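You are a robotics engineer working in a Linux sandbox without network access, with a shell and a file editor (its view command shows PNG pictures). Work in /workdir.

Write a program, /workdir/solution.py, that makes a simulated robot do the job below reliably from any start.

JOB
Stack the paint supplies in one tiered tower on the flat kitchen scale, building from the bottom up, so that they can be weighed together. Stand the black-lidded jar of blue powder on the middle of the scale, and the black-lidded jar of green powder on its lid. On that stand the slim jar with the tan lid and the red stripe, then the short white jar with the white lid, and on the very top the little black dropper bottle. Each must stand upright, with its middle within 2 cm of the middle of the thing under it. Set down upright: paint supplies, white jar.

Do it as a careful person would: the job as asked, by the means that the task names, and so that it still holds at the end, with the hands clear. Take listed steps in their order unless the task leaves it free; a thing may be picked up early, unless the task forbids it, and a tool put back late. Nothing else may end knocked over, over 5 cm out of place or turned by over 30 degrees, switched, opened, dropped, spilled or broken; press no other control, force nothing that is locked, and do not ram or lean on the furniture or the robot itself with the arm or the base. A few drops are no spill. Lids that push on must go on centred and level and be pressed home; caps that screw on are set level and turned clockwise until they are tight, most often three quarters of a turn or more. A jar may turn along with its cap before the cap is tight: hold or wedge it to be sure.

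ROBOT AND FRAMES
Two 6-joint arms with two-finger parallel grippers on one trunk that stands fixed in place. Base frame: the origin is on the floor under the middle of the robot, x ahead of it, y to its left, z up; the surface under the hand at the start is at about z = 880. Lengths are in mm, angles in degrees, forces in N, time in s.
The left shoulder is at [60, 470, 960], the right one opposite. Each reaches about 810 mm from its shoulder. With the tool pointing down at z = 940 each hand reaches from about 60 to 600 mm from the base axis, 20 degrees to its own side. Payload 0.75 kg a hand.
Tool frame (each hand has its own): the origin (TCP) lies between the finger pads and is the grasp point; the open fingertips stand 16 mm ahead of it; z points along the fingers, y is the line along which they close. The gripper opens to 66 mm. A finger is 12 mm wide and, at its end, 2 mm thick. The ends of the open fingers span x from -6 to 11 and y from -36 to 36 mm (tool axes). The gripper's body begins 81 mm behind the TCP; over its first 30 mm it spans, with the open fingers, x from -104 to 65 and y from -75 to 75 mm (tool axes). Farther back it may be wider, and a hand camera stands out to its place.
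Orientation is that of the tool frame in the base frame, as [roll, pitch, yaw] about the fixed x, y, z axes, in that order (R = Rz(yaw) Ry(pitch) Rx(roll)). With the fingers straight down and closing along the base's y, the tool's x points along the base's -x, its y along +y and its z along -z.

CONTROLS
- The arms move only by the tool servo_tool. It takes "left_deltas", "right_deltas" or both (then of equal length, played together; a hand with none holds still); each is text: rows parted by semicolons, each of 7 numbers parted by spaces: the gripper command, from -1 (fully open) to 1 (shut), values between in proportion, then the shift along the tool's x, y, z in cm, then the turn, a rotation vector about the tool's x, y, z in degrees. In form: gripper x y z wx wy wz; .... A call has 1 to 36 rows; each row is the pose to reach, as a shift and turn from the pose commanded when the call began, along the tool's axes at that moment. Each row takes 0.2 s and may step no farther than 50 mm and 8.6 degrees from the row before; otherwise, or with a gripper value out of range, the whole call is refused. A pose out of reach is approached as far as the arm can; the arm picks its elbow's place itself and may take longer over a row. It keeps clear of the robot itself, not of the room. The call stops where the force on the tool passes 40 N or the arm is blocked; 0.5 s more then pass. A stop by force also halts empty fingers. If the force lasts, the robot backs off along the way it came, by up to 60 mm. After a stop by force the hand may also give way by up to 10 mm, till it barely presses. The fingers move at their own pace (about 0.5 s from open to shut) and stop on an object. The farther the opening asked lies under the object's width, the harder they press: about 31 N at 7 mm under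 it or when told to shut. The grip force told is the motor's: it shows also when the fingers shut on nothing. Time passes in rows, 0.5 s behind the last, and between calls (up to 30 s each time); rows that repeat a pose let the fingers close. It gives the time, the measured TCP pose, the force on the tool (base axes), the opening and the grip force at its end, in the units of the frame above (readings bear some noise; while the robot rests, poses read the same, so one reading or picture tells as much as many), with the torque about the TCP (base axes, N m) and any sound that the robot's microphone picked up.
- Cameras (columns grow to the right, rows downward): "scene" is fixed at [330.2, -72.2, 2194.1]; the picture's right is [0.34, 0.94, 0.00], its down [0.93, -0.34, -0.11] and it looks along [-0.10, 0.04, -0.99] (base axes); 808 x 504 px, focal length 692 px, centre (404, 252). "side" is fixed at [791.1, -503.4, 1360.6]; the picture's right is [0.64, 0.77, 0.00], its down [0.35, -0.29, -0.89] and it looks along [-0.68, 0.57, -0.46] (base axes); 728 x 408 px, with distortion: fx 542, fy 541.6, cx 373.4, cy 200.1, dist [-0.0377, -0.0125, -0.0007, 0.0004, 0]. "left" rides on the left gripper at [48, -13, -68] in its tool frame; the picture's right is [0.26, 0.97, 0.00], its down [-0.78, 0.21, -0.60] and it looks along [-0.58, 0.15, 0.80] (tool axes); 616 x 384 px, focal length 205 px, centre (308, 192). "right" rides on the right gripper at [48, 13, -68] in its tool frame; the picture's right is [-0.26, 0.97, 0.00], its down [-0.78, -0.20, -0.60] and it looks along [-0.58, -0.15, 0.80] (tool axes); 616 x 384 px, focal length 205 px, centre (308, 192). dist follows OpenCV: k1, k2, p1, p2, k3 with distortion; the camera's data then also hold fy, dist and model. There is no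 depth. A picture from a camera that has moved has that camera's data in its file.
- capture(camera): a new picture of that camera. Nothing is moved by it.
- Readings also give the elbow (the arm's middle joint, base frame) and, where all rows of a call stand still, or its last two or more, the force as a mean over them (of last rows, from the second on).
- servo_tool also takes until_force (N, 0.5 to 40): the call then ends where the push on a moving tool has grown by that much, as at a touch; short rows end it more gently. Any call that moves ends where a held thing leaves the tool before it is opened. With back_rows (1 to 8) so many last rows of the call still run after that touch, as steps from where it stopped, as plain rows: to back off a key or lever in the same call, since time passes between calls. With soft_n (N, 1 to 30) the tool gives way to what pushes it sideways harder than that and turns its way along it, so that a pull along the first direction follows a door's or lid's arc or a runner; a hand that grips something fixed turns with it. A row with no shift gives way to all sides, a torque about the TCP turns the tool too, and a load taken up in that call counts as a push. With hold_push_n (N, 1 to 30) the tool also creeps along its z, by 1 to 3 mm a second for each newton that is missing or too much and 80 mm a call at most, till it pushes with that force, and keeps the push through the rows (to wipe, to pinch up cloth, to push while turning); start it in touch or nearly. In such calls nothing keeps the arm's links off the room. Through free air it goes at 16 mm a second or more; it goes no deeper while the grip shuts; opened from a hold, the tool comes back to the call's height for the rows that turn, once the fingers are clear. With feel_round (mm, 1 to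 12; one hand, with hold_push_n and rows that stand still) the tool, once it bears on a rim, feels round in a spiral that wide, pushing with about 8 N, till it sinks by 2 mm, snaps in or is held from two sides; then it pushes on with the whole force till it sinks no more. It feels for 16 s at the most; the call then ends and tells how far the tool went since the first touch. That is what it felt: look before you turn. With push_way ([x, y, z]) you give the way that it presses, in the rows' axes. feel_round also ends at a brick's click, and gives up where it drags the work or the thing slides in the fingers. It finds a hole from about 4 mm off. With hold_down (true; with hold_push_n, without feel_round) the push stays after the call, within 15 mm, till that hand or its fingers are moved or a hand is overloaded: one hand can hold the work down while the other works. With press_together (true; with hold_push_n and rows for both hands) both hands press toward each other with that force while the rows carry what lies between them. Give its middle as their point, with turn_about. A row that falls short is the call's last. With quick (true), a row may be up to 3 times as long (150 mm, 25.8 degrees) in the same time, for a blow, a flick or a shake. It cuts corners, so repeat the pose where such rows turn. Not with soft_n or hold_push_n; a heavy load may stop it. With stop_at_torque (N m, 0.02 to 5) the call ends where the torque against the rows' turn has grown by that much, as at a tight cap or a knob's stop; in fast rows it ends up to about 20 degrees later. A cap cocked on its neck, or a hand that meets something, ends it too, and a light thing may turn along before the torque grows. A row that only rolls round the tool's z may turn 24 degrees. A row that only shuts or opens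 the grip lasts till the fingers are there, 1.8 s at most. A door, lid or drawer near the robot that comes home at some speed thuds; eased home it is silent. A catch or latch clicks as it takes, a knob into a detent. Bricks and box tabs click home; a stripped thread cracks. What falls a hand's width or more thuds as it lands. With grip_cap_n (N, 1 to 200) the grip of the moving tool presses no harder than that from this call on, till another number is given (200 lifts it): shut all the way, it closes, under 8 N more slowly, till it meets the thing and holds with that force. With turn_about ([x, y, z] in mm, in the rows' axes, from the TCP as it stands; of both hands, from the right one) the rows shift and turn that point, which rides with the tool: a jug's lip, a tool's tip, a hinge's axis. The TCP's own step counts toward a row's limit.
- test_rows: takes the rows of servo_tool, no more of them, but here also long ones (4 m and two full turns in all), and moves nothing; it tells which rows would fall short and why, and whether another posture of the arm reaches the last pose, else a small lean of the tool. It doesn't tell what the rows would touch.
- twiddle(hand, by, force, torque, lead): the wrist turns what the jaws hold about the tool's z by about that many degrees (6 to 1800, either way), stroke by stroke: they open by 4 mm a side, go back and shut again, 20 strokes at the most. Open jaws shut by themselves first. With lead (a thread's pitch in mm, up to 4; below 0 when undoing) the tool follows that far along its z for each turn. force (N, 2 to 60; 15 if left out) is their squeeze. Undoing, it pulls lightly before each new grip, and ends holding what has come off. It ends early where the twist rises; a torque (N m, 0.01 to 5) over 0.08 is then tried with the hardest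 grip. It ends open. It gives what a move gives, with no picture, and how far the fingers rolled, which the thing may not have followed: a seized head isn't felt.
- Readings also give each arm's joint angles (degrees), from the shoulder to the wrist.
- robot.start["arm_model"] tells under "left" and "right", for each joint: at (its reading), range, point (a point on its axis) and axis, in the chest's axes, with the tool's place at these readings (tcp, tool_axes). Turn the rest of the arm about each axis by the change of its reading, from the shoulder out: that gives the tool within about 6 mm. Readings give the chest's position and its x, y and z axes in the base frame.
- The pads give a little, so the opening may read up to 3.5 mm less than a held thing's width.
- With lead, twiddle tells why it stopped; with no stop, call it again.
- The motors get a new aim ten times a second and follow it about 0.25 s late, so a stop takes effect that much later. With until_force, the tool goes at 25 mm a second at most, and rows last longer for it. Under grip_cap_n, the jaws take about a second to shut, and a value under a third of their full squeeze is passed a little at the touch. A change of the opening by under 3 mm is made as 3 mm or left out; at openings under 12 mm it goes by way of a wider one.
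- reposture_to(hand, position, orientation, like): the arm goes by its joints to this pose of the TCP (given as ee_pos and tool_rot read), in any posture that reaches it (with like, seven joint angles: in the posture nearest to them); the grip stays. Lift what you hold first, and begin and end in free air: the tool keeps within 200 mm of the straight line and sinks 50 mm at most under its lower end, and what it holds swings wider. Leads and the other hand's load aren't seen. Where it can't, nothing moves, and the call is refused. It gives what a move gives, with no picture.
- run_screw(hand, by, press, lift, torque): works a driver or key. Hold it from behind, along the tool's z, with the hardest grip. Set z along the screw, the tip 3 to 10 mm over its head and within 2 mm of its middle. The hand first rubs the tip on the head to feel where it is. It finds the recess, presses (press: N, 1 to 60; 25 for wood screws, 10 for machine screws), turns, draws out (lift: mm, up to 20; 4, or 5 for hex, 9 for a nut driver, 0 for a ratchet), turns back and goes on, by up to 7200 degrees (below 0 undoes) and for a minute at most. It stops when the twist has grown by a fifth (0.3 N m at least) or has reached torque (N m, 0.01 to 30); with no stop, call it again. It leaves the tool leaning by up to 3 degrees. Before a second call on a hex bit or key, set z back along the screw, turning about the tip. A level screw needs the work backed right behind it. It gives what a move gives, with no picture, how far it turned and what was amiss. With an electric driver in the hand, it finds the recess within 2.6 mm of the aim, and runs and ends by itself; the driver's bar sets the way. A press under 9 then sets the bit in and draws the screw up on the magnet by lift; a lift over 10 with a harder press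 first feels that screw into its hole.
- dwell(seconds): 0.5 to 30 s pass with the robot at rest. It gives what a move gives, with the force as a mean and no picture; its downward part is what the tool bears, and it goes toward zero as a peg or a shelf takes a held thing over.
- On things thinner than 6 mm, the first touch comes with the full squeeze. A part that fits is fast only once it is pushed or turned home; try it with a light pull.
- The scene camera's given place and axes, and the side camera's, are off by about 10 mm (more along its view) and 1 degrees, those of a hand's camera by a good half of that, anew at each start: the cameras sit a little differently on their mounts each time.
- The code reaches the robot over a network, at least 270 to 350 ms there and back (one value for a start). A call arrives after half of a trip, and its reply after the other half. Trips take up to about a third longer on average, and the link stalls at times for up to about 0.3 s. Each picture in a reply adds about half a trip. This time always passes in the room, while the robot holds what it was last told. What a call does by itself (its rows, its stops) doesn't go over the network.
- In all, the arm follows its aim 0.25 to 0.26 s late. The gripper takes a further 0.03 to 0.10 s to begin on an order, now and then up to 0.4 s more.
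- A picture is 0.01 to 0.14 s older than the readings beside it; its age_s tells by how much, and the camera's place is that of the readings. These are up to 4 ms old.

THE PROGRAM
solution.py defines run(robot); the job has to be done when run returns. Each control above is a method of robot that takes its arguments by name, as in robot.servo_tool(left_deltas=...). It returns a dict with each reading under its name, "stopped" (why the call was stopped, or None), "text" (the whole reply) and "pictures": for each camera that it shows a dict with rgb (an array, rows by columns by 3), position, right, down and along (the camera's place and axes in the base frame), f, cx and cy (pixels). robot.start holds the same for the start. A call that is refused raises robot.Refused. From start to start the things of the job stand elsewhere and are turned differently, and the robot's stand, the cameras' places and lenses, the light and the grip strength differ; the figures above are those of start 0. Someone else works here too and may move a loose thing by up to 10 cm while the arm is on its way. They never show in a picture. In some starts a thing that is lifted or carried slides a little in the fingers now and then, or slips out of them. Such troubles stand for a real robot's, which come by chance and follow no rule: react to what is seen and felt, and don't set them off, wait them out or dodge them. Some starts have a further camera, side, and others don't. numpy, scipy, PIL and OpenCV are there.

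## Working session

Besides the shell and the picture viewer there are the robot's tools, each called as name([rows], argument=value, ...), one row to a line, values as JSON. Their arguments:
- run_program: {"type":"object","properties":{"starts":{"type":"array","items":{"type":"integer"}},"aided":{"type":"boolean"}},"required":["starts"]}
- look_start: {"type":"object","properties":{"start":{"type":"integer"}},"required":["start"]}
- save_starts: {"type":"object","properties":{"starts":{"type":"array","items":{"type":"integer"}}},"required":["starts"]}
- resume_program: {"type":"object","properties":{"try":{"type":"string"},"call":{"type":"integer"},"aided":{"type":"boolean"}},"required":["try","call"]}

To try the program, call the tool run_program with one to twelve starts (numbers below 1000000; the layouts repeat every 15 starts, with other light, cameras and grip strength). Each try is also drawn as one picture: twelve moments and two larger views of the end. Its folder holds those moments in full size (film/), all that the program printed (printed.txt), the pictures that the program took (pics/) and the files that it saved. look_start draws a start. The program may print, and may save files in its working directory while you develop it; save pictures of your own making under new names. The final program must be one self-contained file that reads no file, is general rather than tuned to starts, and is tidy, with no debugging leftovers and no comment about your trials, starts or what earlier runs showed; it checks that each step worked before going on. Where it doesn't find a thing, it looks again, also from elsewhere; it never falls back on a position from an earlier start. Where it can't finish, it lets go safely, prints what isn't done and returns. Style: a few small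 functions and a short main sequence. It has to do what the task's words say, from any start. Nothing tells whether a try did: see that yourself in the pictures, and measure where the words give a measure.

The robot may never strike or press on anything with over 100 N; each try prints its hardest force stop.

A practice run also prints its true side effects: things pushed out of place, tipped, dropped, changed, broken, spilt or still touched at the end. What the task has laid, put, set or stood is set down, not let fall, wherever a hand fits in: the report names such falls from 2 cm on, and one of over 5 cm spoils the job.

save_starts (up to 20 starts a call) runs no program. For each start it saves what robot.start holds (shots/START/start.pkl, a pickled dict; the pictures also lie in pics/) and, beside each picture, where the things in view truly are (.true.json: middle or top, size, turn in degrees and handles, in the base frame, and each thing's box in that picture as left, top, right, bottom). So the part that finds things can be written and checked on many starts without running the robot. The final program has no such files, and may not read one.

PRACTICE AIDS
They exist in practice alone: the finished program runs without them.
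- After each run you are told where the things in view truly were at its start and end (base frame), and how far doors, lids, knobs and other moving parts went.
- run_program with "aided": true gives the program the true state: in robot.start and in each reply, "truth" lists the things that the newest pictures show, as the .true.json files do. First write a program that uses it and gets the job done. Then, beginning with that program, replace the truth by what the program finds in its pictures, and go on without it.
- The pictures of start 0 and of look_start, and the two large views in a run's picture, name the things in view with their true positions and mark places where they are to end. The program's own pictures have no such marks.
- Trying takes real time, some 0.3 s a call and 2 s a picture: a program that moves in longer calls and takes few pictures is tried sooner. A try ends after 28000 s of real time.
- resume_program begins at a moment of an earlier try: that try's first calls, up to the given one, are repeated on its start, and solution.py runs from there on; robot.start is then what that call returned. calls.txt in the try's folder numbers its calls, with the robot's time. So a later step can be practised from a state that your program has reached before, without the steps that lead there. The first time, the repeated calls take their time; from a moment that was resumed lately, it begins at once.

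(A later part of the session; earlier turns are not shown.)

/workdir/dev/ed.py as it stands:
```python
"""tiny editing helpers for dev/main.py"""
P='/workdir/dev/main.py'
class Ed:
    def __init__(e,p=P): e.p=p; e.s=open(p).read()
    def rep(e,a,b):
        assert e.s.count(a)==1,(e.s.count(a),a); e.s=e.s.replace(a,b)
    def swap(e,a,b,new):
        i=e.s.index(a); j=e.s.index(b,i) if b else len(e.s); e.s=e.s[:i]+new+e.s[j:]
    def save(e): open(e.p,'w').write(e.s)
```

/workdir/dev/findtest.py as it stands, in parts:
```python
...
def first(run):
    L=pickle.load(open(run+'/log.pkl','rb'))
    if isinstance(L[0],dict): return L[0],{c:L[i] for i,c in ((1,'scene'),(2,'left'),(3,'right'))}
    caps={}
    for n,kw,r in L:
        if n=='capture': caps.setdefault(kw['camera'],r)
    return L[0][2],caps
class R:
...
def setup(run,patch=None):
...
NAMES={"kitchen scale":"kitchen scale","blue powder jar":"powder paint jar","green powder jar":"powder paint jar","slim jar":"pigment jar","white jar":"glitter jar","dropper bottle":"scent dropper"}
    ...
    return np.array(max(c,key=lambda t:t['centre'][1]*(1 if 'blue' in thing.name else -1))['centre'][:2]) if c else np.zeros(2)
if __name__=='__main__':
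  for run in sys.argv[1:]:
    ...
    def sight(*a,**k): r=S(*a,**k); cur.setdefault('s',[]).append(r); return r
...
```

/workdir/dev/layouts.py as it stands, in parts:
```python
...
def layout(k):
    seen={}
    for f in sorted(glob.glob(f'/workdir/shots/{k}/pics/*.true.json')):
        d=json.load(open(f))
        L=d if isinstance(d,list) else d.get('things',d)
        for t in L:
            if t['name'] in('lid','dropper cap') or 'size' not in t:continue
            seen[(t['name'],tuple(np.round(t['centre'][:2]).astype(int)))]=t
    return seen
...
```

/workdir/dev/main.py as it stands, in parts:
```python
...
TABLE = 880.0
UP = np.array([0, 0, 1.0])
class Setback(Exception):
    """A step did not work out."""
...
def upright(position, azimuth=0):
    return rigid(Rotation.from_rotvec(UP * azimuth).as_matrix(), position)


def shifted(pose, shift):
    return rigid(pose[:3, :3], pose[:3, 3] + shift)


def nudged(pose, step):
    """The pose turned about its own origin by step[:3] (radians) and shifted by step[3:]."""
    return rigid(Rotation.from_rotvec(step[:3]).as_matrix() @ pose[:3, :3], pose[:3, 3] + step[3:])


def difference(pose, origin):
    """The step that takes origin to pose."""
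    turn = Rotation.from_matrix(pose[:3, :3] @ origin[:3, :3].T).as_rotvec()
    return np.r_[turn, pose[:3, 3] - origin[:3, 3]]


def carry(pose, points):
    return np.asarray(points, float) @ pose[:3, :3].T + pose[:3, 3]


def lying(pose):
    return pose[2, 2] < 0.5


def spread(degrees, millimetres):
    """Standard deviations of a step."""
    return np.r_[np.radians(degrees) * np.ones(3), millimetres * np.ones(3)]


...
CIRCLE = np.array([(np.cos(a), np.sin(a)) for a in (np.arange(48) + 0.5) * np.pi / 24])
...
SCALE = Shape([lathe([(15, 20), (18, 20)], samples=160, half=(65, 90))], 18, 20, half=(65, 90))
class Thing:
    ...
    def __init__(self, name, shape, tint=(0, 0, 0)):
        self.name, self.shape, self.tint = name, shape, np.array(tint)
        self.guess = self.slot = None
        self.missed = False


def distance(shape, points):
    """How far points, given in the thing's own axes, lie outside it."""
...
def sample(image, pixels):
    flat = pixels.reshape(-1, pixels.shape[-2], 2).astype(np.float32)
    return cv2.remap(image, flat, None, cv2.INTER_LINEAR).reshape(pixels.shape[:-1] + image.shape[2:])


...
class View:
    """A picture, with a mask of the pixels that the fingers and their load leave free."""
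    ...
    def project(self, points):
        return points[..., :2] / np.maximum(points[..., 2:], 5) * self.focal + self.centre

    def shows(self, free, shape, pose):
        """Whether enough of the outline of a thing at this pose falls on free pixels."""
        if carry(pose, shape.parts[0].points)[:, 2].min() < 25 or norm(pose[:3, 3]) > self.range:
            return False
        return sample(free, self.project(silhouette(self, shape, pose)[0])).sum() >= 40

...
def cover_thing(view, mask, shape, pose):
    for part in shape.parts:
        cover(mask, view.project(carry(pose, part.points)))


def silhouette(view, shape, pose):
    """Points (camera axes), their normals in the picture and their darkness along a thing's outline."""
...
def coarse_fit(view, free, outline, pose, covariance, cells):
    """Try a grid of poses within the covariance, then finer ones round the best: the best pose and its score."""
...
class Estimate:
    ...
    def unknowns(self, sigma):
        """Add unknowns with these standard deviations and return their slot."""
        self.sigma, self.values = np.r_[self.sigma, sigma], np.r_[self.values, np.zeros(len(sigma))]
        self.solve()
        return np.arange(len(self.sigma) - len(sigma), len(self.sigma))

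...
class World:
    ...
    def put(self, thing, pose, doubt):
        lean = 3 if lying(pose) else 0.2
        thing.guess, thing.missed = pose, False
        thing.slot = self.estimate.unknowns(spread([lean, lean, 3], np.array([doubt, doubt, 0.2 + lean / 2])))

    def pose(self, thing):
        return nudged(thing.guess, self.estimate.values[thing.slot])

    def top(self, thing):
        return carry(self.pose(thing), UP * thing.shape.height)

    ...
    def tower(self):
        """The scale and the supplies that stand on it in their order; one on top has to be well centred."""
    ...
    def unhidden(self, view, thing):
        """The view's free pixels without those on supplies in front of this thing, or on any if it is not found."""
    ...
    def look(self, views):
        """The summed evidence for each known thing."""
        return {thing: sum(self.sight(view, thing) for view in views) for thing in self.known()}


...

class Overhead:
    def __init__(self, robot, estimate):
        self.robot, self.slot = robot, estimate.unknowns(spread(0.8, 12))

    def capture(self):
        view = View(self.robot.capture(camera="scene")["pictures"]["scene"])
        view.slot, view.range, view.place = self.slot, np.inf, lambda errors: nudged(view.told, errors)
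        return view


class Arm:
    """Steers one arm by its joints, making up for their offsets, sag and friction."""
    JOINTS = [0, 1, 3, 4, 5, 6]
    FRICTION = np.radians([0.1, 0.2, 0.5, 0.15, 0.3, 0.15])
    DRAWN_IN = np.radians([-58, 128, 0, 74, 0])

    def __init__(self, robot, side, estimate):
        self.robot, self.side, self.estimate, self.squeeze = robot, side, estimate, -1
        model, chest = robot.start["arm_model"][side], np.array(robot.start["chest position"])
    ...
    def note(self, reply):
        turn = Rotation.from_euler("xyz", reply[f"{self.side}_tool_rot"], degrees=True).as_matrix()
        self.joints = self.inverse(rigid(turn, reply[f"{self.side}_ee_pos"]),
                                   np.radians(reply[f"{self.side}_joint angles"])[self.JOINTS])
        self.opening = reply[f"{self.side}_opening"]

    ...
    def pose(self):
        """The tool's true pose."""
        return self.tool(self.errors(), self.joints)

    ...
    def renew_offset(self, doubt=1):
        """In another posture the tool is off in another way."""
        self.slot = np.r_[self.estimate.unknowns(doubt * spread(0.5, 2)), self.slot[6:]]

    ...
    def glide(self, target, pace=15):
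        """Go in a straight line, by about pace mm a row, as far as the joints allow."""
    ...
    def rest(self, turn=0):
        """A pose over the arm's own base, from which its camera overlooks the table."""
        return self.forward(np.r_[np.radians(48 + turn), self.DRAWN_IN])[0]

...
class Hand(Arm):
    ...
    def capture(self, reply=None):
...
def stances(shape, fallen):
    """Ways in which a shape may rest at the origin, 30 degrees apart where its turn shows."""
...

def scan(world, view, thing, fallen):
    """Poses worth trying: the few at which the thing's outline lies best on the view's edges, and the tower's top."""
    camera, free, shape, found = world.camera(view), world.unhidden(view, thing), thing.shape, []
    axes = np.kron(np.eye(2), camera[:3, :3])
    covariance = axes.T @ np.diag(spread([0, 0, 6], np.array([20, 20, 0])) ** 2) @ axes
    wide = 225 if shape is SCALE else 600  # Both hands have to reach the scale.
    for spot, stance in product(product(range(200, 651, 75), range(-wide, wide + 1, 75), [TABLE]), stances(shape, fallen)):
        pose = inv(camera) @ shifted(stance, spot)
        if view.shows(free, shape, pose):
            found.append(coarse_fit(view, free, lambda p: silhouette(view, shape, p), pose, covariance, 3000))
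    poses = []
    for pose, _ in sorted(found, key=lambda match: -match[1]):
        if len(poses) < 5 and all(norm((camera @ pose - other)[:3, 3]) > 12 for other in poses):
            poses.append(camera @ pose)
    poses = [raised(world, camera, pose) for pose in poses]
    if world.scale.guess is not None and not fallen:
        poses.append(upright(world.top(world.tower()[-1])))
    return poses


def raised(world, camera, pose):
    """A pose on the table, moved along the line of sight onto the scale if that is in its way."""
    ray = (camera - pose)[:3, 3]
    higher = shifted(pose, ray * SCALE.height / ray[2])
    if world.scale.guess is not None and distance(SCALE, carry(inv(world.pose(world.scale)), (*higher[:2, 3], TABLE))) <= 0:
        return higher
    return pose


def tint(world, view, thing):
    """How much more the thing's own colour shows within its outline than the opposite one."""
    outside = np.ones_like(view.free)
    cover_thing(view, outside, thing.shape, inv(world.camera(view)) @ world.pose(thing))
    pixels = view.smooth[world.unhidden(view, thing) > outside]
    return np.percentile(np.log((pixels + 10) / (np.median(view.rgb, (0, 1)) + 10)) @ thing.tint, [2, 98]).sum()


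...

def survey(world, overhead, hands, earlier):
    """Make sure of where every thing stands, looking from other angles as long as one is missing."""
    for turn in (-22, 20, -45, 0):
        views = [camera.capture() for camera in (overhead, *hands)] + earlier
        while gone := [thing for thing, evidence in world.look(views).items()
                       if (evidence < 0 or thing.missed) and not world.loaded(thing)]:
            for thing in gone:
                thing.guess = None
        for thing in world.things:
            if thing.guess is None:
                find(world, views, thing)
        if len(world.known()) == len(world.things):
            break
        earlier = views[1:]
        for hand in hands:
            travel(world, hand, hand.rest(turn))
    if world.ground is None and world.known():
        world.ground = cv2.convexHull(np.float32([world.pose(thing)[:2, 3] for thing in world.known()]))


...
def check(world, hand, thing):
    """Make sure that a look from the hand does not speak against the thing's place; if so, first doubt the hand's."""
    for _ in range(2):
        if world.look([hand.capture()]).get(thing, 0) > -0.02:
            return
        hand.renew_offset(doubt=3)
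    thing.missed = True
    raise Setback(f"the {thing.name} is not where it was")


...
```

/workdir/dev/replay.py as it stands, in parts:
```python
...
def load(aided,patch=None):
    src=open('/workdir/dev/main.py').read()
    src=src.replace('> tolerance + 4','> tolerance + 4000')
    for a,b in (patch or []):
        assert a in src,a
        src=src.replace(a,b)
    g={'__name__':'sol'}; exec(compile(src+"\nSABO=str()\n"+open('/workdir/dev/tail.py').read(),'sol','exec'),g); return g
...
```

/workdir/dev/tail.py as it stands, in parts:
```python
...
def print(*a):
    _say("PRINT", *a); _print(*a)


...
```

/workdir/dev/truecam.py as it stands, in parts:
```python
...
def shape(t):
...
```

```bash
cd /workdir; cat dev/show.py | head -30; grep -h "white j" runs/017_start10/trace.txt | grep -v hold | sed -n '/^\[17[0-9]/,$p' | cut -c1-150 | head -12;  grep -h "white j" runs/017_start8/trace.txt | sed -n '/^\[17[0-9]/,$p' | cut -c1-150 | head -16
```

```text
import sys,pickle,numpy as np,cv2
run=sys.argv[1]; log=pickle.load(open(run+'/log.pkl','rb')); out=pickle.load(open(run+'/out.pkl','rb')); ims=[]
for a in sys.argv[2:]:
    i=int(a.split(':')[0]); cam=log[i][1]['camera']; rgb=log[i][2]['pictures'][cam]['rgb']; O=out.get(i,[])
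    h,w=rgb.shape[:2]
    if ':' in a:
        px=O[int(a.split(':')[1])][0]; c=(px.min(0)+px.max(0))/2; z=min(440/(np.ptp(px[:,0])+24),480/(np.ptp(px[:,1])+24)); W,H=480,480
    else: c=np.array([w,h])/2; W,H=(770,480); z=W/w
    sg=1 if cam=='scene' else -1
    A=np.array([[sg*z,0,W/2-sg*z*c[0]],[0,sg*z,H/2-sg*z*c[1]]])
    im=cv2.warpAffine((255*(rgb[...,::-1]/255.)**.75).astype(np.uint8),A,(W,H),flags=cv2.INTER_CUBIC)
    for px,vis,s in O:
        for p,v in zip(px@A[:,:2].T+A[:,2],vis): cv2.circle(im,tuple(int(np.clip(x,-1e5,1e5)*16) for x in p),20,(0,255,0) if v else (0,0,255),-1,cv2.LINE_AA,4)
    cv2.putText(im,a,(5,20),0,.6,(0,255,255),2); ims.append(im)
rows=[[]]
for im in ims:
    if sum(x.shape[1] for x in rows[-1])+im.shape[1]>1930: rows.append([])
    rows[-1].append(im)
rows=[np.hstack(r) for r in rows]; W=max(r.shape[1] for r in rows)
cv2.imwrite('/workdir/dev/m1.png',np.vstack([np.pad(r,((0,0),(0,W-r.shape[1]),(0,0))) for r in rows]))
[173] FIND white jar NOT 34 [(0.24, 2, 'L', [672, -186, 900]), (0.22, 0, 'L', [546, 547, 899]), (0.15, 1, 'L', [636, 405, 900])]
[178] FIND white jar NOT 34 [(0.31, 2, 'L', [648, -184, 900]), (0.25, 0, 'L', [546, 547, 899]), (0.22, 2, 'L', [618, -198, 900])]
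[183] FIND white jar err [-7.5  6.1 29.4] tilt 94 35 [(0.42, 1, 'L', [372, 311, 900]), (0.31, 2, 'L', [652, -184, 899]), (0.25, 0, 'L', [547, 547, 900
[185]   sight left white j ok s=0.40 chi=7.9 d=208 miss [-1.1  4.7  3.3] err [-7.   5.8 29.9] tilt 94
[187]   sight left white j ok s=0.40 chi=1.4 d=149 miss [-1.4  0.6 -0.2] err [-6.7  5.7 30.1] tilt 94
[189]   sight left white j ok s=0.37 chi=5.6 d=117 miss [-1.3 -0.   3.4] err [-6.3  6.  30.1] tilt 94
[191]   sight left white j ok s=0.34 chi=5.2 d=92 miss [-1.5  1.3  0.4] err [-6.   6.1 30.5] tilt 94
[198]   sight left white j ok s=0.38 chi=12.3 d=258 miss [ 2.9 -5.4  4. ] err [-5.8  6.4 29.9] tilt 94
[203]   sight left white j ok s=0.42 chi=7.5 d=156 miss [0.6 2.6 2.6] err [-5.5  6.2 30.2] tilt 94
[223]   sight scene white j ok s=0.33 chi=2.9 d=1406 miss [ 1.9  0.2 -0.4] err [-5.6  6.8 30.5] tilt 94
[223]   sight left white j ok s=0.39 chi=0.3 d=365 miss [-0.8 -0.8 -0.6] err [-5.7  6.7 30.5] tilt 94
[223] PLAN white jar left cost 13.4 height 26 tilt 20 q [29.4 24.9 89.6 -3.6 88.6 -7.7] spot [ 297.2   53.6 1162.3]  LYING offs [5.  2.2 6.4]
[170]   hold white j open=0.0 s=-1.00 foot [ 413.3  131.1 1197.1] in [20.8  0.2 15.8] lean [ 0.3 -0.5] err [-18.7 -80.9 327.1] tilt 94
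[170] PRINT the white jar is not in the hand
[180] FIND white jar err [ 13.  -13.7  28.5] tilt 94 35 [(0.43, 0, 'L', [445, 200, 899]), (0.32, 1, 'L', [438, 200, 900]), (0.23, 1, 'L', [401, 263, 9
[180] PLAN white jar left cost 22.5 height 26 tilt 20 q [ 30.1  12.6 108.4  14.1  40.3 144.9] spot [ 381.6   -3.3 1162.3]  LYING offs [1.  0.6 3.1]
[182]   sight left white j ok s=0.38 chi=0.9 d=215 miss [-1.7  3.1 -0.7] err [ 12.6 -13.1  28.8] tilt 94
[184]   sight left white j ok s=0.38 chi=3.4 d=156 miss [-0.3  0.4  0.7] err [ 12.6 -13.5  28.2] tilt 94
[186]   sight left white j ok s=0.45 chi=23.6 d=120 miss [ 0.3 -0.9 -1.3] err [ 12.7 -14.2  27.9] tilt 94
[190]   sight left white j ok s=0.42 chi=0.8 d=100 miss [-0.1 -0.8  0.2] err [ 12.9 -14.2  28.2] tilt 94
[194]   hold white j open=31.6 s=0.66 foot [446.2 198.7 899. ] in [22.5  0.  10.9] lean [-32.1  47.4] err [ 12.2 -14.3  29. ] tilt 94
[196]   hold white j open=31.6 s=0.59 foot [447.3 199.2 986.3] in [22.8  0.  10.6] lean [-32.4  47.2] err [ 12.3 -14.8  29.3] tilt 93
[198]   hold white j open=31.6 s=0.30 foot [ 407.3  126.5 1201.6] in [24.5  0.2  9.7] lean [ 3.2 -1.6] err [0.3 0.5 1.6] tilt 1
[200]   hold white j open=31.6 s=0.26 foot [ 382.    -2.5 1186. ] in [24.5  0.   9.6] lean [0.2 0.2] err [ 1.  -0.5  3. ] tilt 3
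[201]   hold white j open=31.6 s=0.26 foot [ 381.8   -2.5 1186.2] in [24.7 -0.1  9.3] lean [0.3 0.1] err [ 0.8 -0.5  2.2] tilt 3
[203]   hold white j open=31.6 s=0.26 foot [ 380.4   -1.5 1166. ] in [25.1 -0.2  8.9] lean [ 0.4 -0.3] err [ 0.4 -1.5 -0. ] tilt 2
[205]   hold white j open=31.6 s=0.26 foot [ 382.    -3.2 1171.2] in [24.9 -0.2  9. ] lean [-0.3  0.2] err [ 1.  -2.2  0.2] tilt 3
[207]   hold white j open=31.6 s=0.27 foot [ 377.7   -1.3 1163. ] in [26.6 -0.2  6.9] lean [ 1.  -1.6] err [-0.3  0.7 -1. ] tilt 2
```

```bash
cd /workdir; python - <<'E'
import pickle
for run,idx in (('017_start10',(185,189,191,225)),('017_start8',(182,190)),('018_start31',(154,155,156))):
    o=pickle.load(open(f'runs/{run}/out.pkl','rb'))
    for i in idx: print(run,i,[(len(p),round(s,2),int(p[:,0].max()-p[:,0].min())) for p,v,s in o.get(i,[])][:7])
E
```

```text
017_start10 185 [(106, np.float64(0.4), 56), (62, np.float64(0.47), 25)]
017_start10 189 [(108, np.float64(0.37), 100), (71, np.float64(0.52), 40)]
017_start10 191 [(108, np.float64(0.34), 130), (73, np.float64(0.49), 48)]
017_start10 225 [(141, np.float64(0.28), 44), (60, np.float64(0.85), 43)]
017_start8 182 [(160, np.float64(0.62), 238), (141, np.float64(0.38), 43), (54, np.float64(0.36), 23)]
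017_start8 190 [(114, np.float64(0.42), 92), (68, np.float64(0.5), 53)]
018_start31 154 [(79, np.float64(0.6), 34), (160, np.float64(0.32), 138), (89, np.float64(0.32), 26), (60, np.float64(0.52), 16), (80, np.float64(0.61), 34), (160, np.float64(0.32), 138), (82, np.float64(0.31), 26)]
018_start31 155 [(106, np.float64(0.67), 27), (111, np.float64(0.65), 29), (160, np.float64(0.66), 103), (161, np.float64(0.51), 25), (111, np.float64(0.3), 22), (72, np.float64(0.76), 14), (107, np.float64(0.66), 27)]
018_start31 156 [(107, np.float64(0.59), 27), (111, np.float64(0.55), 29), (160, np.float64(0.6), 99), (153, np.float64(0.4), 25), (108, np.float64(0.27), 21), (108, np.float64(0.58), 27), (111, np.float64(0.54), 29)]
```

```bash
cd /workdir; python dev/show.py runs/017_start10 185:0 191:0 225:0; cp dev/m1.png /tmp/a.png; python dev/show.py runs/017_start8 190:0; cp dev/m1.png /tmp/b.png; python dev/show.py runs/018_start31 154:2 155:4 156:4; python - <<'E'
import cv2,numpy as np
a,b,c=[cv2.imread(p) for p in('/tmp/a.png','/tmp/b.png','/workdir/dev/m1.png')]
im=np.vstack([np.hstack([a,b]),np.hstack([c,0*b])]); cv2.imwrite('/workdir/dev/m1.png',cv2.resize(im,None,fx=.75,fy=.75,interpolation=cv2.INTER_AREA))
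E
```

```text
(no output)
```

View /workdir/dev/m1.png

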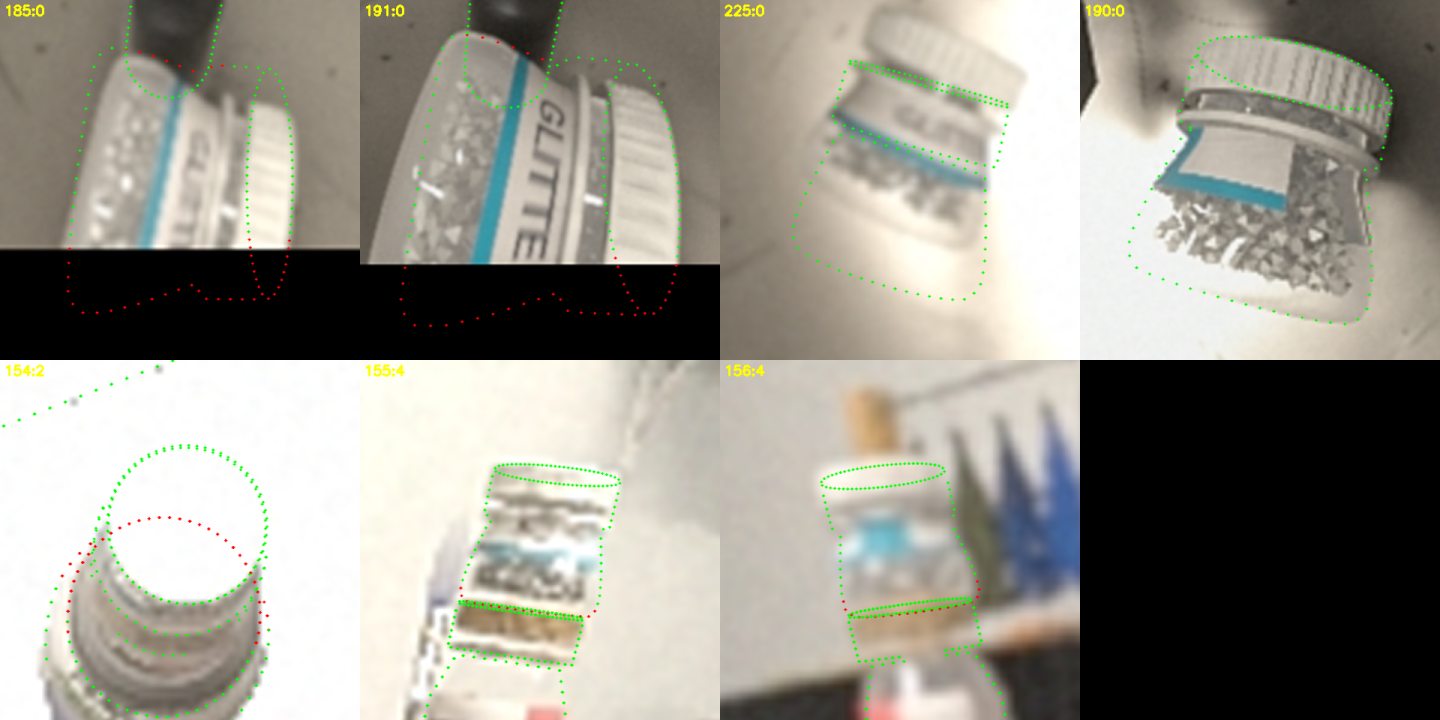

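```bash
cd /workdir; export OMP_NUM_THREADS=1 OPENBLAS_NUM_THREADS=1; python - <<'E'
import sys; sys.path.insert(0,'dev')
from ed import Ed
e=Ed()
e.rep('''Shape = namedtuple("Shape", "parts height radius grips half", defaults=((), (0, 0)))''','''Shape = namedtuple("Shape", "parts height radius grips bands half", defaults=((), (), (0, 0)))''')
e.rep('''# Parts are listed from the top down, the heights to grip at from the best down.''','''# Parts are listed from the top down, the heights to grip at from the best down; bands are lines round the side.''')
e.rep('''                37, 19.5, (26, 31))''','''                37, 19.5, (26, 31), bands=((29, 17.5), (25.5, 17), (22.5, 17), (14.5, 17.8), (12.5, 18.4)))''')
e.rep('''        found.append((points[keep], normals[keep], np.full(keep.sum(), part.dark)))
''','''        found.append((points[keep], normals[keep], np.full(keep.sum(), part.dark)))
    outward = CIRCLE @ pose[:3, :2].T
    for height, radius in shape.bands:
        points = carry(pose, UP * height) + radius * outward
        normals = (view.project(points + np.cross(pose[:3, 2], outward)) - view.project(points))[:, ::-1] * [1, -1]
        keep = (points * outward).sum(1) < -0.5 * norm(points, axis=1)
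        found.append((points[keep], normals[keep] / norm(normals[keep], axis=1)[:, None], np.zeros(keep.sum(), bool)))
''')
e.rep('''    FRICTION = np.radians([0.1, 0.2, 0.5, 0.15, 0.3, 0.15])''','''    FRICTION = np.radians([0.1, 0.2, 0.42, 0.15, 0.24, 0.15])''')
e.rep('''        for _ in range(4):
            self.glide(target(), pace)
            if self.load:
                self.capture()
            miss = difference(target(), self.pose())
            if norm(miss[3:]) < tolerance and np.degrees(norm(miss[:3])) < 1.5 * tolerance:
                return
        if norm(miss[3:]) > tolerance + 4:
            raise Setback(f"the {self.side} hand did not get to its place")
''','''        for allowed in tolerance + np.array([0, 0.5, 1, 2, 3, 5]):
            self.glide(target(), pace)
            if self.load:
                self.capture()
            miss = difference(target(), self.pose())
            if norm(miss[3:]) < allowed and np.degrees(norm(miss[:3])) < 1.5 * allowed:
                return
        raise Setback(f"the {self.side} hand did not get to its place")
''')
e.save()
E
cat > dev/bands.py <<'E'
"""unwrap the white jar's side from close views: brightness along its axis"""
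import sys,pickle,numpy as np,cv2
g={'__name__':'sol'}; exec(open('dev/main.py').read(),g)
tiles=[]
for run,i,foot,az in (('017_start8',190,None,None),):
    L=pickle.load(open(f'runs/{run}/log.pkl','rb'))
    print([ (t['name'],t['centre'],t.get('size'),t['foot_top_z'],t['tilt']) for t in L[i][2]['truth'] if t['name'] in('glitter jar','lid')])
    print(L[i][2]['truth'][0])
E
python dev/bands.py
```

```text
[('lid', [380.0, 1.0, 980.0], [47.0, 47.0, 15.0], [972.0, 987.0], 0), ('lid', [379.0, 1.0, 1069.0], [47.0, 47.0, 15.0], [1062.0, 1077.0], 0), ('glitter jar', [432.0, 212.0, 899.0], [39.0, 39.0, 34.0], [870.0, 927.0], 94), ('lid', [380.0, -1.0, 1159.0], [36.0, 36.0, 9.0], [1154.0, 1163.0], 0), ('lid', [423.0, 226.0, 897.0], [35.0, 35.0, 9.0], [873.0, 922.0], 94)]
{'name': 'powder paint jar', 'centre': [380.0, 1.0, 941.0], 'size': [56.0, 56.0, 86.0], 'yaw': -40.0, 'tilt': 0, 'foot_top_z': [898.0, 984.0]}
```

```bash
cd /workdir; export OMP_NUM_THREADS=1 OPENBLAS_NUM_THREADS=1; python - <<'E'
import sys; sys.path.insert(0,'dev')
from ed import Ed
e=Ed()
e.rep('''        self.missed = False


def distance''','''        self.missed, self.refuted = False, []


def distance''')
e.swap('class Overhead:','class Arm:','''class Overhead:
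    """The fixed camera; its views also tell where the scene has changed since the first one."""

    def __init__(self, robot, estimate):
        self.robot, self.slot, self.first = robot, estimate.unknowns(spread(0.8, 12)), None

    def capture(self):
        view = View(self.robot.capture(camera="scene")["pictures"]["scene"])
        view.slot, view.range, view.place = self.slot, np.inf, lambda errors: nudged(view.told, errors)
        self.first = self.first or view
        view.changed = abs(view.smooth - self.first.smooth).max(2) > 15
        return view


''')
e.swap('def scan(world, view, thing, fallen):','def raised(','''def search_area(world, overhead, shape, fallen):
    """A grid on the table. Both hands have to reach the scale, and what falls changes the overhead view."""
    wide = 225 if shape is SCALE else 600
    spots = np.array(list(product(range(200, 651, 75), range(-wide, wide + 1, 75), [TABLE])))
    change = sample(cv2.blur(np.float32(overhead.changed), (55, 55)), overhead.project(carry(inv(world.camera(overhead)), spots)))
    return spots[change > 0.02] if fallen else spots


def scan(world, view, thing, trials):
    """Poses worth trying: the few near the trials at which the thing's outline lies best on the view's edges."""
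    camera, free, shape, found = world.camera(view), world.unhidden(view, thing), thing.shape, []
    axes = np.kron(np.eye(2), camera[:3, :3])
    covariance = axes.T @ np.diag(spread([0, 0, 6], np.array([20, 20, 0])) ** 2) @ axes
    for pose in (inv(camera) @ trial for trial in trials):
        if view.shows(free, shape, pose):
            found.append(coarse_fit(view, free, lambda p: silhouette(view, shape, p), pose, covariance, 3000))
    poses = []
    for pose, _ in sorted(found, key=lambda match: -match[1]):
        if len(poses) < 5 and all(norm((camera @ pose - other)[:3, 3]) > 12 for other in poses):
            poses.append(camera @ pose)
    return [raised(world, camera, pose) for pose in poses]


''')
e.swap('def tint(world, view, thing):','def survey(','''def within(world, view, thing):
    """Which of the view's pixels show the thing."""
    outside = np.ones_like(view.free)
    cover_thing(view, outside, thing.shape, inv(world.camera(view)) @ world.pose(thing))
    return world.unhidden(view, thing) > outside


def tint(world, view, thing):
    """How much more the thing's own colour shows within its outline than the opposite one."""
    colours = np.log((view.smooth[within(world, view, thing)] + 10) / (np.median(view.rgb, (0, 1)) + 10))
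    return np.percentile(colours @ thing.tint, [2, 98]).sum()


def suspicion(world, overhead, thing):
    """What speaks against a thing's place: nothing has changed there, or it was missed there before."""
    changed, pose = overhead.changed[within(world, overhead, thing)], world.pose(thing)
    unchanged = 1 - changed.sum() / (changed.size + 20)
    return 0.3 * (unchanged * (1 + lying(pose)) + sum(norm(place - pose[:3, 3]) < 15 for place in thing.refuted))


def adopt(world, views, source, thing, pose):
    """Take the thing to be where one view suggests, and return the evidence of all views for that."""
    world.put(thing, pose, 40)
    evidence = {source: world.sight(source, thing, search=0)}
    if evidence[source] <= 0:
        return -1
    evidence.update({view: world.sight(view, thing) for view in views if view is not source})
    colours = [tint(world, view, thing) for view in views if evidence[view] > 0]
    return sum(evidence.values()) - suspicion(world, views[0], thing) - (thing.tint.any() and np.mean(colours) < 0.05)


def find(world, views, thing):
    """Search the views for a thing, on the tower, standing or fallen, and keep the place that they agree on best."""
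    before, trials = dict(vars(world.estimate)), [(0.1, None, None)]
    tops = [upright(world.top(world.tower()[-1]))] if world.scale.guess is not None else []
    for fallen, source in product((False, True), views[:3]):
        if max(trial[0] for trial in trials) > 0.55:
            break
        places = product(stances(thing.shape, fallen), search_area(world, views[0], thing.shape, fallen))
        for pose in scan(world, source, thing, [shifted(*place) for place in places]) + tops * (not fallen):
            world.estimate.sightings = dict(before["sightings"])
            trials.append((adopt(world, views, source, thing, pose), source, pose))
            vars(world.estimate).update(before)
            thing.guess = None
    _, source, pose = max(trials, key=lambda trial: trial[0])
    if source:
        adopt(world, views, source, thing, pose)


''')
e.rep("if (evidence < 0 or thing.missed)","if (evidence < -0.15 or thing.missed)")
e.rep("""    thing.missed = True
""","""    thing.missed = True
    thing.refuted.append(world.pose(thing)[:3, 3])
""")
e.save()
E
cat > dev/later.py <<'E'
"""later surveys from aided logs: RUN,index,thing -> candidates;  RUN alone -> evidence for true and phantom things"""
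import os,sys,pickle,time,numpy as np; sys.path.insert(0,'/workdir/dev')
import findtest as F
from numpy.linalg import norm
from scipy.spatial.transform import Rotation as Ro
np.set_printoptions(precision=2,suppress=True,linewidth=200)
PATCH=eval(os.environ.get('PATCH','[]'))
def truth(g,w,T,first):
    out={}; P=[t for t in T if t['name']=='powder paint jar']
    if first and len(P)==2:
        gr=min(P,key=lambda t:norm(np.subtract(t['centre'],first))) 
        if norm(np.subtract(gr['centre'],first))>10: gr=max(P,key=lambda t:t['centre'][2])
    else: gr=min(P,key=lambda t:t['centre'][1])
    for th in w.things:
        c=[t for t in T if t['name']==F.NAMES[th.name] and (t['name']!='powder paint jar' or (t is gr)==('green' in th.name))]
        if not c: continue
        t=c[0]; C=np.array(t['centre'])
        if t['tilt']<20: out[th]=g['upright']((*C[:2],t['foot_top_z'][0]),np.radians(t['yaw']))
        else:
            l=min((np.array(u['centre']) for u in T if u['name'] in('lid','dropper cap')),key=lambda p:norm(p-C)); d=l-C
            out[th]=g['upright']((*C[:2],880),np.arctan2(d[1],d[0]))@g['rigid'](Ro.from_euler('y',90,degrees=True).as_matrix(),(-t['size'][2]/2,0,th.shape.radius))
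    return out,gr['centre']
def prepare(run):
    g,w,o,hands,T=F.setup('runs/'+run,PATCH); L=pickle.load(open(f'runs/{run}/log.pkl','rb'))
    views=[c.capture() for c in (o,*hands)]; P,first=truth(g,w,T,None)
    for th,p in P.items(): w.put(th,p,8)
    w.look(views+g['EARLY']); w.look(views+g['EARLY'])
    idx=[i for i,(n,kw,r) in enumerate(L[:-2]) if n=='capture' and kw['camera']=='scene']
    def at(i):
        for k,c in enumerate(('scene','left','right')): o.robot.caps[c]=L[i+k][2]
        for h in hands: h.joints=np.radians([r for n,kw,r in L[:i] if isinstance(r,dict) and h.side+'_joint angles' in r][-1][h.side+'_joint angles'])[h.JOINTS]; h.renew_offset()
        Q,_=truth(g,w,sum((L[i+k][2]['truth'] for k in range(1)),[]),first)
        for th,p in Q.items():
            if th.guess is None or th is not w.scale and norm((w.pose(th)-p)[:3,3])>15: w.put(th,p,4)
        return [c.capture() for c in (o,*hands)],Q
    return g,w,idx,at,P
if __name__=='__main__':
  for a in sys.argv[1:]:
    run,*rest=a.split(','); g,w,idx,at,P=prepare(run)
    if rest:
      th=[t for t in w.things if rest[-1] in t.name][0]; A=g['adopt']; S=g['suspicion']; rec=[]; cur={}
      def susp(*a): cur['s']=S(*a); return cur['s']
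      def adopt(world,views,source,thing,pose):
        cur['s']=0; r=A(world,views,source,thing,pose); p=world.pose(thing); q=Q[th]; m=g['UP']*th.shape.height/2
        rec.append((r,cur['s'],views.index(source),'L' if p[2,2]<.5 else 'U',norm(g['carry'](p,m)-g['carry'](q,m)),np.degrees(np.arccos(np.clip(p[:3,2]@q[:3,2],-1,1))))); return r
      g['adopt'],g['suspicion']=adopt,susp
      for i in rest[:-1]:
        views,Q=at(int(i)); th.guess=None; w.look(views); rec.clear(); t0=time.time(); g['find'](w,views,th); c=rec[:-1] if th.guess is not None else rec
        good=lambda r:r[4]<12 and r[5]<25; f=lambda rs:' '.join('%.2f(s%.2f v%d%s %.0fmm %.0f°)'%r for r in sorted(rs,reverse=True)[:2])
        print(run,i,'%.0fs'%(time.time()-t0),'NOT' if th.guess is None else 'ok' if good(rec[-1]) else 'WRONG','true',f(filter(good,c)),'| false',f(r for r in c if not good(r)),flush=True)
    else:
      for i in idx[1:]:
        views,Q=at(i); w.look(views); ev=w.look(views); t=w.tower(); s=f'{run} {i} min {min(ev.values()):.2f} white {ev[w.supplies[3]]:.2f}'
        for name,th,p in ([('top',w.supplies[len(t)-1],g['upright'](w.top(t[-1])))] if len(t)<6 else [])+([('old',t[-1],P[t[-1]])] if len(t)>1 else []):
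            keep=th.guess,th.slot,dict(vars(w.estimate)); w.estimate.sightings=dict(w.estimate.sightings); w.put(th,p,3)
            e=np.array([w.sight(v,th) for v in views]); s+=f' | {name} {th.name[:5]} {e.sum():.2f} {e}'; th.guess,th.slot=keep[:2]; vars(w.estimate).update(keep[2])
        print(s,flush=True)
E
(python dev/later.py 017_start10,171,176,181,221,white 017_start8,178,white 018_start31,154,white > /tmp/o1 2>&1 &  python dev/later.py 017_start13,32,blue 017_start13,256,dropper 018_start31 018_start30 > /tmp/o2 2>&1; wait); cat /tmp/o1 /tmp/o2
```

```text
017_start10 171 11s NOT true  | false 0.07(s0.03 v0U 386mm 90°) 0.02(s0.08 v0U 260mm 90°)
017_start10 176 14s WRONG true -0.09(s0.19 v1L 4mm 8°) | false 0.25(s0.04 v0U 386mm 90°) -0.02(s0.12 v1L 9mm 176°)
017_start10 181 12s WRONG true -0.03(s0.19 v1L 4mm 12°) | false 0.11(s0.08 v0U 260mm 90°) -0.16(s0.08 v0U 16mm 90°)
017_start10 221 14s NOT true  | false -0.12(s0.09 v0U 15mm 90°) -0.18(s0.09 v0U 259mm 90°)
017_start8 178 12s NOT true 0.07(s0.21 v0L 2mm 2°) 0.03(s0.22 v1L 2mm 3°) | false -0.06(s0.07 v0U 5mm 90°) -0.18(s0.01 v0U 181mm 90°)
018_start31 154 11s NOT true -0.21(s0.21 v0U 1mm 0°) -1.00(s0.00 v2U 3mm 0°) | false -0.30(s0.30 v1U 553mm 0°) -0.31(s0.30 v1U 546mm 0°)
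017_start13 32 6s ok true 0.42(s0.07 v0L 3mm 1°) 0.39(s0.08 v1L 3mm 2°) | false 0.24(s0.07 v1L 5mm 180°) 0.14(s0.06 v0L 5mm 174°)
017_start13 256 1s ok true 0.68(s0.12 v0U 2mm 0°) | false -0.16(s0.28 v0U 414mm 0°) -0.17(s0.30 v0U 474mm 0°)
018_start31 37 min 0.44 white 0.44 | top green -0.14 [ 0.11 -0.11 -0.14] | old blue  -0.46 [-0.21 -0.25  0.  ]
018_start31 76 min 0.47 white 0.47 | top slim  -0.14 [ 0.07 -0.2  -0.01] | old green -0.43 [-0.28  0.   -0.14]
018_start31 116 min 0.47 white 0.47 | top white -0.28 [ 0.19 -0.27 -0.19] | old slim  -0.36 [-0.22  0.   -0.14]
018_start31 154 min -0.01 white -0.01 | top dropp -0.38 [-0.13 -0.09 -0.16] | old white -0.39 [-0.16 -0.24  0.  ]
018_start31 163 min -0.05 white -0.05 | top white 0.00 [0 0 0] | old slim  -0.45 [-0.22  0.   -0.23]
018_start30 38 min 0.48 white 0.48 | top green -0.08 [ 0.1  -0.09 -0.09] | old blue  -0.46 [-0.25 -0.21  0.  ]
018_start30 74 min 0.48 white 0.48 | top slim  -0.25 [ 0.   -0.15 -0.1 ] | old green -0.50 [-0.25  0.   -0.25]
018_start30 111 min 0.52 white 0.53 | top white -0.31 [ 0.18 -0.25 -0.24] | old slim  -0.56 [-0.3   0.   -0.27]
018_start30 148 min 0.08 white 0.08 | top dropp -0.33 [-0.05 -0.09 -0.2 ] | old white -0.47 [-0.23 -0.24  0.  ]
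018_start30 182 min 0.21 white 0.21 | old dropp -0.43 [-0.18 -0.25  0.  ]
```

```bash
cd /workdir; export OMP_NUM_THREADS=1 OPENBLAS_NUM_THREADS=1; cat > dev/supp.py <<'E'
"""support at the true pose of the white jar, and at wrong ones, per view"""
import sys,numpy as np; sys.path.insert(0,'/workdir/dev')
import later as Lt
from scipy.spatial.transform import Rotation as Ro
cases=[]
for run,idx in (('017_start10',(171,176,181,221)),('017_start8',(178,))):
    g,w,_,at,P=Lt.prepare(run); th=w.supplies[3]
    for i in idx:
        views,Q=at(i); th.guess=None; w.look(views); w.look(views)
        for name,shape in eval(sys.argv[1]).items():
            th.shape=shape; s=f'{run[4:]} {i} {name:6}'
            q=Q[th]; flip=q@g['rigid'](Ro.from_euler('x',180,degrees=True).as_matrix(),(0,0,37)); 
            for p in (q,flip,g['shifted'](q,-10*q[:3,2]),g['shifted'](q,10*q[:3,2])):
                keep=dict(vars(w.estimate)); w.estimate.sightings=dict(w.estimate.sightings); w.put(th,p,2); e=[]
                for v in views:
                    ex=np.linalg.inv(w.camera(v))@p; free=w.unhidden(v,th)
                    if v.shows(free,shape,ex): e.append(g['fit'](v,free,lambda p:g['silhouette'](v,shape,p),ex,np.diag(g['spread'](4,2)**2))[2])
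                s+=' | '+' '.join('%.2f'%x for x in e); vars(w.estimate).update(keep); th.guess=None
            print(s)
E
python dev/supp.py "dict(none=g['GLITTER']._replace(bands=()),bands=g['GLITTER'])"
```

```text
start10 171 none   | 0.44 0.39 | 0.23 0.40 | 0.43 0.36 | 0.31 0.40
start10 171 bands  | 0.41 0.31 | 0.27 0.31 | 0.38 0.31 | 0.37 0.34
start10 176 none   | 0.45 0.39 | 0.25 0.44 | 0.44 0.36 | 0.34 0.44
start10 176 bands  | 0.41 0.31 | 0.27 0.42 | 0.39 0.34 | 0.40 0.32
start10 181 none   | 0.45 0.37 | 0.24 0.44 | 0.43 0.36 | 0.45 0.43
start10 181 bands  | 0.41 0.42 | 0.28 0.34 | 0.37 0.29 | 0.40 0.29
start10 221 none   | 0.40 0.40 | 0.22 0.39 | 0.41 0.40 | 0.30 0.38
start10 221 bands  | 0.41 0.39 | 0.30 0.33 | 0.37 0.39 | 0.40 0.34
start8 178 none   | 0.44 0.62 | 0.40 0.32 | 0.25 0.62 | 0.44 0.57
start8 178 bands  | 0.37 0.56 | 0.31 0.31 | 0.25 0.57 | 0.36 0.53
```

```bash
cd /workdir; export OMP_NUM_THREADS=1 OPENBLAS_NUM_THREADS=1; cat > dev/supp2.py <<'E'
"""close views of the lying white jar: best support for 12 headings"""
import sys,pickle,numpy as np; sys.path.insert(0,'/workdir/dev')
import later as Lt, findtest as F
from scipy.spatial.transform import Rotation as Ro
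for run,s0,idx in (('017_start10',181,(185,187,189)),('017_start10',221,(225,)),('017_start8',178,(182,184,186))):
    g,w,o,hands,T=F.setup('runs/'+run); L=pickle.load(open(f'runs/{run}/log.pkl','rb')); th=w.supplies[3]; Q,_=Lt.truth(g,w,L[s0][2]['truth'],None); h=hands[0]
    for i in idx:
        h.joints=np.radians(L[i-1][2]['left_joint angles'])[h.JOINTS]; h.opening=66; v=h.capture(L[i][2]); cam=w.camera(v); q=np.linalg.inv(cam)@Q[th]
        axes=np.kron(np.eye(2),cam[:3,:3]); cov=axes.T@np.diag(g['spread']([4,4,6],np.array([10,10,5]))**2)@axes
        for name,shape in eval(sys.argv[1]).items():
            out=[]
            for a in range(0,360,30):
                mid=g['carry'](Q[th],(0,0,18)); p=g['upright'](mid,np.radians(a))@g['upright'](-mid)@Q[th]
                r=g['fit'](v,v.free,lambda p:g['silhouette'](v,shape,p),np.linalg.inv(cam)@p,cov); out.append(r[2])
                if a==0: d=g['difference'](cam@r[0],Q[th])[3:].round()
            print(run[4:],i,f'{name:6}',' '.join('%2.0f'%(100*x) for x in out),d)
E
python dev/supp2.py "dict(none=g['GLITTER']._replace(bands=()),bands=g['GLITTER'])"
```

```text
start10 185 none   41 22 31 22 23 32 57 33 22 25 16 49 [11. 16.  7.]
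start10 185 bands  43 26 12 14 20 29 47 21 15 22 13 36 [11. 16.  7.]
start10 187 none   22 26 33 31 26 40 54 24 20 23 18 41 [19. 16.  2.]
start10 187 bands  36 22 19 23 15 33 47 20 12 12 15 38 [12. 12.  2.]
start10 189 none   31 29 29 26 21 30 43 19 17 25 18 24 [13. 26. -8.]
start10 189 bands  36 18 17 20 13 26 48 22 15 19 13 28 [10.  8.  1.]
start10 225 none   34 19 25  9 20 26 36 31 30 30 28 28 [-4. 18. -3.]
start10 225 bands  39 16 26 21 23 29 36 20 21 16 23 27 [ 7. 13.  2.]
start8 182 none   40 37 13 21 17 29 41 19 26 32 31 37 [-0.  2.  1.]
start8 182 bands  37 37 11 23 23 22 38 17 20 20 22 27 [-0.  2. -0.]
start8 184 none   38 30 15 21 18 23 41 24 16 30 21 29 [ 1.  4. -0.]
start8 184 bands  34 30 14 18 25 19 31 15 19 22 18 24 [ 1.  4. -4.]
start8 186 none   34 25 21 22 23 19 33 21 12 22 24 26 [ 5. -5.  4.]
start8 186 bands  39 25 11 14 24 14 35 17 11 19 25 25 [3. 3. 2.]
```

```bash
cd /workdir; export OMP_NUM_THREADS=1 OPENBLAS_NUM_THREADS=1; python - <<'E'
import sys; sys.path.insert(0,'dev')
from ed import Ed
e=Ed()
e.rep("bands=((29, 17.5), (25.5, 17), (22.5, 17), (14.5, 17.8), (12.5, 18.4))","bands=((29, 17.5, 1), (25.5, 17, -1))")
e.rep("for height, radius in shape.bands:","for height, radius, brighter in shape.bands:")
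e.rep("[:, ::-1] * [1, -1]\n        keep = (points","[:, ::-1] * [brighter, -brighter]\n        keep = (points")
e.rep("[:, None], np.zeros(keep.sum(), bool)))","[:, None], np.ones(keep.sum(), bool)))")
e.save()
E
V="dict(a=g['GLITTER'],neg=g['GLITTER']._replace(bands=((29, 17.5, -1), (25.5, 17, 1))),b=g['GLITTER']._replace(bands=((29, 17.5, 1),(28.8, 17.5, 1),(25.5, 17, -1),(25.3, 17, -1),(22.5,17,1),(4.5,19,-1))))"
python dev/supp2.py "$V" > /tmp/o1 & python dev/supp.py "$V"; wait; cat /tmp/o1
```

```text
start10 171 a      | 0.49 0.42 | 0.32 0.37 | 0.40 0.43 | 0.36 0.42
start10 171 neg    | 0.38 0.28 | 0.28 0.38 | 0.33 0.36 | 0.38 0.30
start10 171 b      | 0.48 0.37 | 0.30 0.32 | 0.37 0.37 | 0.48 0.36
start10 176 a      | 0.48 0.39 | 0.31 0.42 | 0.40 0.42 | 0.37 0.38
start10 176 neg    | 0.38 0.41 | 0.28 0.44 | 0.34 0.32 | 0.37 0.42
start10 176 b      | 0.48 0.36 | 0.30 0.31 | 0.37 0.36 | 0.48 0.36
start10 181 a      | 0.48 0.37 | 0.30 0.39 | 0.39 0.39 | 0.38 0.44
start10 181 neg    | 0.37 0.25 | 0.26 0.38 | 0.36 0.32 | 0.38 0.32
start10 181 b      | 0.48 0.32 | 0.30 0.35 | 0.36 0.32 | 0.47 0.39
start10 221 a      | 0.48 0.40 | 0.29 0.37 | 0.39 0.39 | 0.35 0.39
start10 221 neg    | 0.37 0.26 | 0.25 0.33 | 0.36 0.25 | 0.37 0.28
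start10 221 b      | 0.48 0.35 | 0.30 0.29 | 0.35 0.35 | 0.48 0.37
start8 178 a      | 0.43 0.57 | 0.39 0.28 | 0.26 0.56 | 0.43 0.55
start8 178 neg    | 0.42 0.55 | 0.32 0.32 | 0.22 0.55 | 0.40 0.50
start8 178 b      | 0.43 0.49 | 0.40 0.29 | 0.21 0.48 | 0.42 0.48
start10 185 a      43 27 27 20 26 27 50 25 20 28 19 52 [11. 15.  7.]
start10 185 neg    29 18 26 28 24 26 47 22 23 31 17 36 [-4. 33. 11.]
start10 185 b      47 32 24 25 24 24 34 24 17 21 18 38 [12. 15.  7.]
start10 187 a      30 24 23 27 30 30 49 23 24 28 12 49 [17. 15.  2.]
start10 187 neg    41 23 23 29 20 28 41 20 10 20 23 22 [12. 29. -8.]
start10 187 b      41 24 26 27 17 28 36 18 20 23 17 42 [11. 11.  3.]
start10 189 a      35 24 28 25 24 30 47 20 14 19 11 40 [10.  9.  3.]
start10 189 neg    35 21 27 25 21 28 35 14 16 24 16 28 [10. 24. -3.]
start10 189 b      36 20 22 23 23 27 39 16 19 19 14 41 [11. 12.  1.]
start10 225 a      38 19 24 30 21 35 35 32 28 27 22 25 [ 7. 13.  2.]
start10 225 neg    40 19 23 28 25 26 39 17 15 25 27 29 [-3. 19. -4.]
start10 225 b      43 34 24 29 25 33 38 28 26 27 17 44 [ 7. 13. -3.]
start8 182 a      42 41 18 21 22 24 38 23 19 28 32 31 [ 0.  2. -1.]
start8 182 neg    33 22 13 20 19 31 32 17 25 28 22 28 [ -1.   4. -12.]
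start8 182 b      45 45 20 19 18 22 27 24 19 26 31 27 [ 0.  2. -3.]
start8 184 a      39 20 16 21 20 22 37 20 21 25 18 27 [ 1.  4. -2.]
start8 184 neg    34 28 19 18 18 20 36 15 18 23 22 27 [ -1.   6. -10.]
start8 184 b      40 38 20 20 20 18 33 28 19 25 18 25 [-0.  4. -9.]
start8 186 a      42 26 19 17 21 15 35 17 13 22 18 25 [3. 3. 2.]
start8 186 neg    32 22 22 22 23 13 35 22 14 23 23 21 [ 7. -3.  2.]
start8 186 b      46 32 15 19 21 16 30 18 17 23 20 25 [3. 3. 2.]
```

```bash
cd /workdir; export OMP_NUM_THREADS=1 OPENBLAS_NUM_THREADS=1; python - <<'E'
import sys; sys.path.insert(0,'dev')
from ed import Ed
e=Ed()
e.rep("bands=((29, 17.5, 1), (25.5, 17, -1))","bands=((29, 17.5, 1), (25.5, 17, -1), (22.5, 17, 1))")
e.save()
E
(python dev/later.py 017_start10,171,176,181,221,white 017_start8,178,white 018_start31,154,white 018_start30,148,white > /tmp/o1 2>&1 &  python dev/later.py 018_start31 018_start30 > /tmp/o2 2>&1; wait); cat /tmp/o1 /tmp/o2
```

```text
017_start10 171 10s NOT true -0.04(s0.20 v0L 2mm 5°) -0.06(s0.21 v1L 2mm 15°) | false 0.03(s0.04 v0U 386mm 90°) 0.00(s0.08 v0U 260mm 90°)
017_start10 176 12s WRONG true 0.00(s0.19 v0L 2mm 4°) | false 0.25(s0.03 v0U 386mm 90°) 0.05(s0.09 v0U 260mm 90°)
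017_start10 181 11s NOT true -0.02(s0.20 v0L 3mm 6°) -0.04(s0.20 v1L 3mm 14°) | false 0.07(s0.08 v0U 260mm 90°) -0.09(s0.08 v0U 16mm 90°)
017_start10 221 12s NOT true -0.06(s0.23 v0L 3mm 5°) -0.08(s0.24 v1L 2mm 12°) | false -0.09(s0.10 v0U 15mm 90°) -0.12(s0.09 v0U 258mm 90°)
017_start8 178 11s NOT true 0.07(s0.21 v0L 2mm 2°) 0.04(s0.22 v1L 2mm 3°) | false -0.08(s0.07 v0U 5mm 90°) -0.14(s0.01 v0U 181mm 90°)
018_start31 154 10s NOT true -0.19(s0.21 v0U 1mm 0°) -1.00(s0.00 v2U 4mm 0°) | false -0.27(s0.30 v2U 556mm 0°) -0.28(s0.29 v1U 15mm 0°)
018_start30 148 10s NOT true -0.06(s0.21 v2U 2mm 0°) -0.07(s0.21 v0U 2mm 0°) | false -0.07(s0.04 v0U 267mm 0°) -0.09(s0.12 v1U 27mm 0°)
018_start31 37 min 0.45 white 0.46 | top green -0.13 [ 0.12 -0.11 -0.13] | old blue  -0.46 [-0.21 -0.25  0.  ]
018_start31 76 min 0.50 white 0.50 | top slim  -0.14 [ 0.06 -0.2   0.  ] | old green -0.42 [-0.28  0.   -0.14]
018_start31 116 min 0.51 white 0.51 | top white -0.17 [ 0.19 -0.21 -0.14] | old slim  -0.35 [-0.22  0.   -0.14]
018_start31 154 min -0.00 white -0.00 | top white 0.00 [0 0 0] | old slim  -0.43 [-0.21  0.   -0.22]
018_start31 163 min 0.00 white 0.00 | top dropp -0.30 [-0.06 -0.09 -0.15] | old white -0.38 [-0.15 -0.23  0.  ]
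018_start30 38 min 0.56 white 0.56 | top green -0.09 [ 0.1  -0.1  -0.09] | old blue  -0.47 [-0.25 -0.21  0.  ]
018_start30 74 min 0.56 white 0.56 | top slim  -0.23 [ 0.   -0.15 -0.09] | old green -0.50 [-0.25  0.   -0.25]
018_start30 111 min 0.51 white 0.59 | top white -0.28 [ 0.18 -0.24 -0.22] | old slim  -0.56 [-0.3   0.   -0.27]
018_start30 148 min 0.12 white 0.12 | top dropp -0.34 [-0.04 -0.11 -0.2 ] | old white -0.46 [-0.23 -0.23  0.  ]
018_start30 182 min 0.24 white 0.24 | old dropp -0.43 [-0.18 -0.25  0.  ]
```

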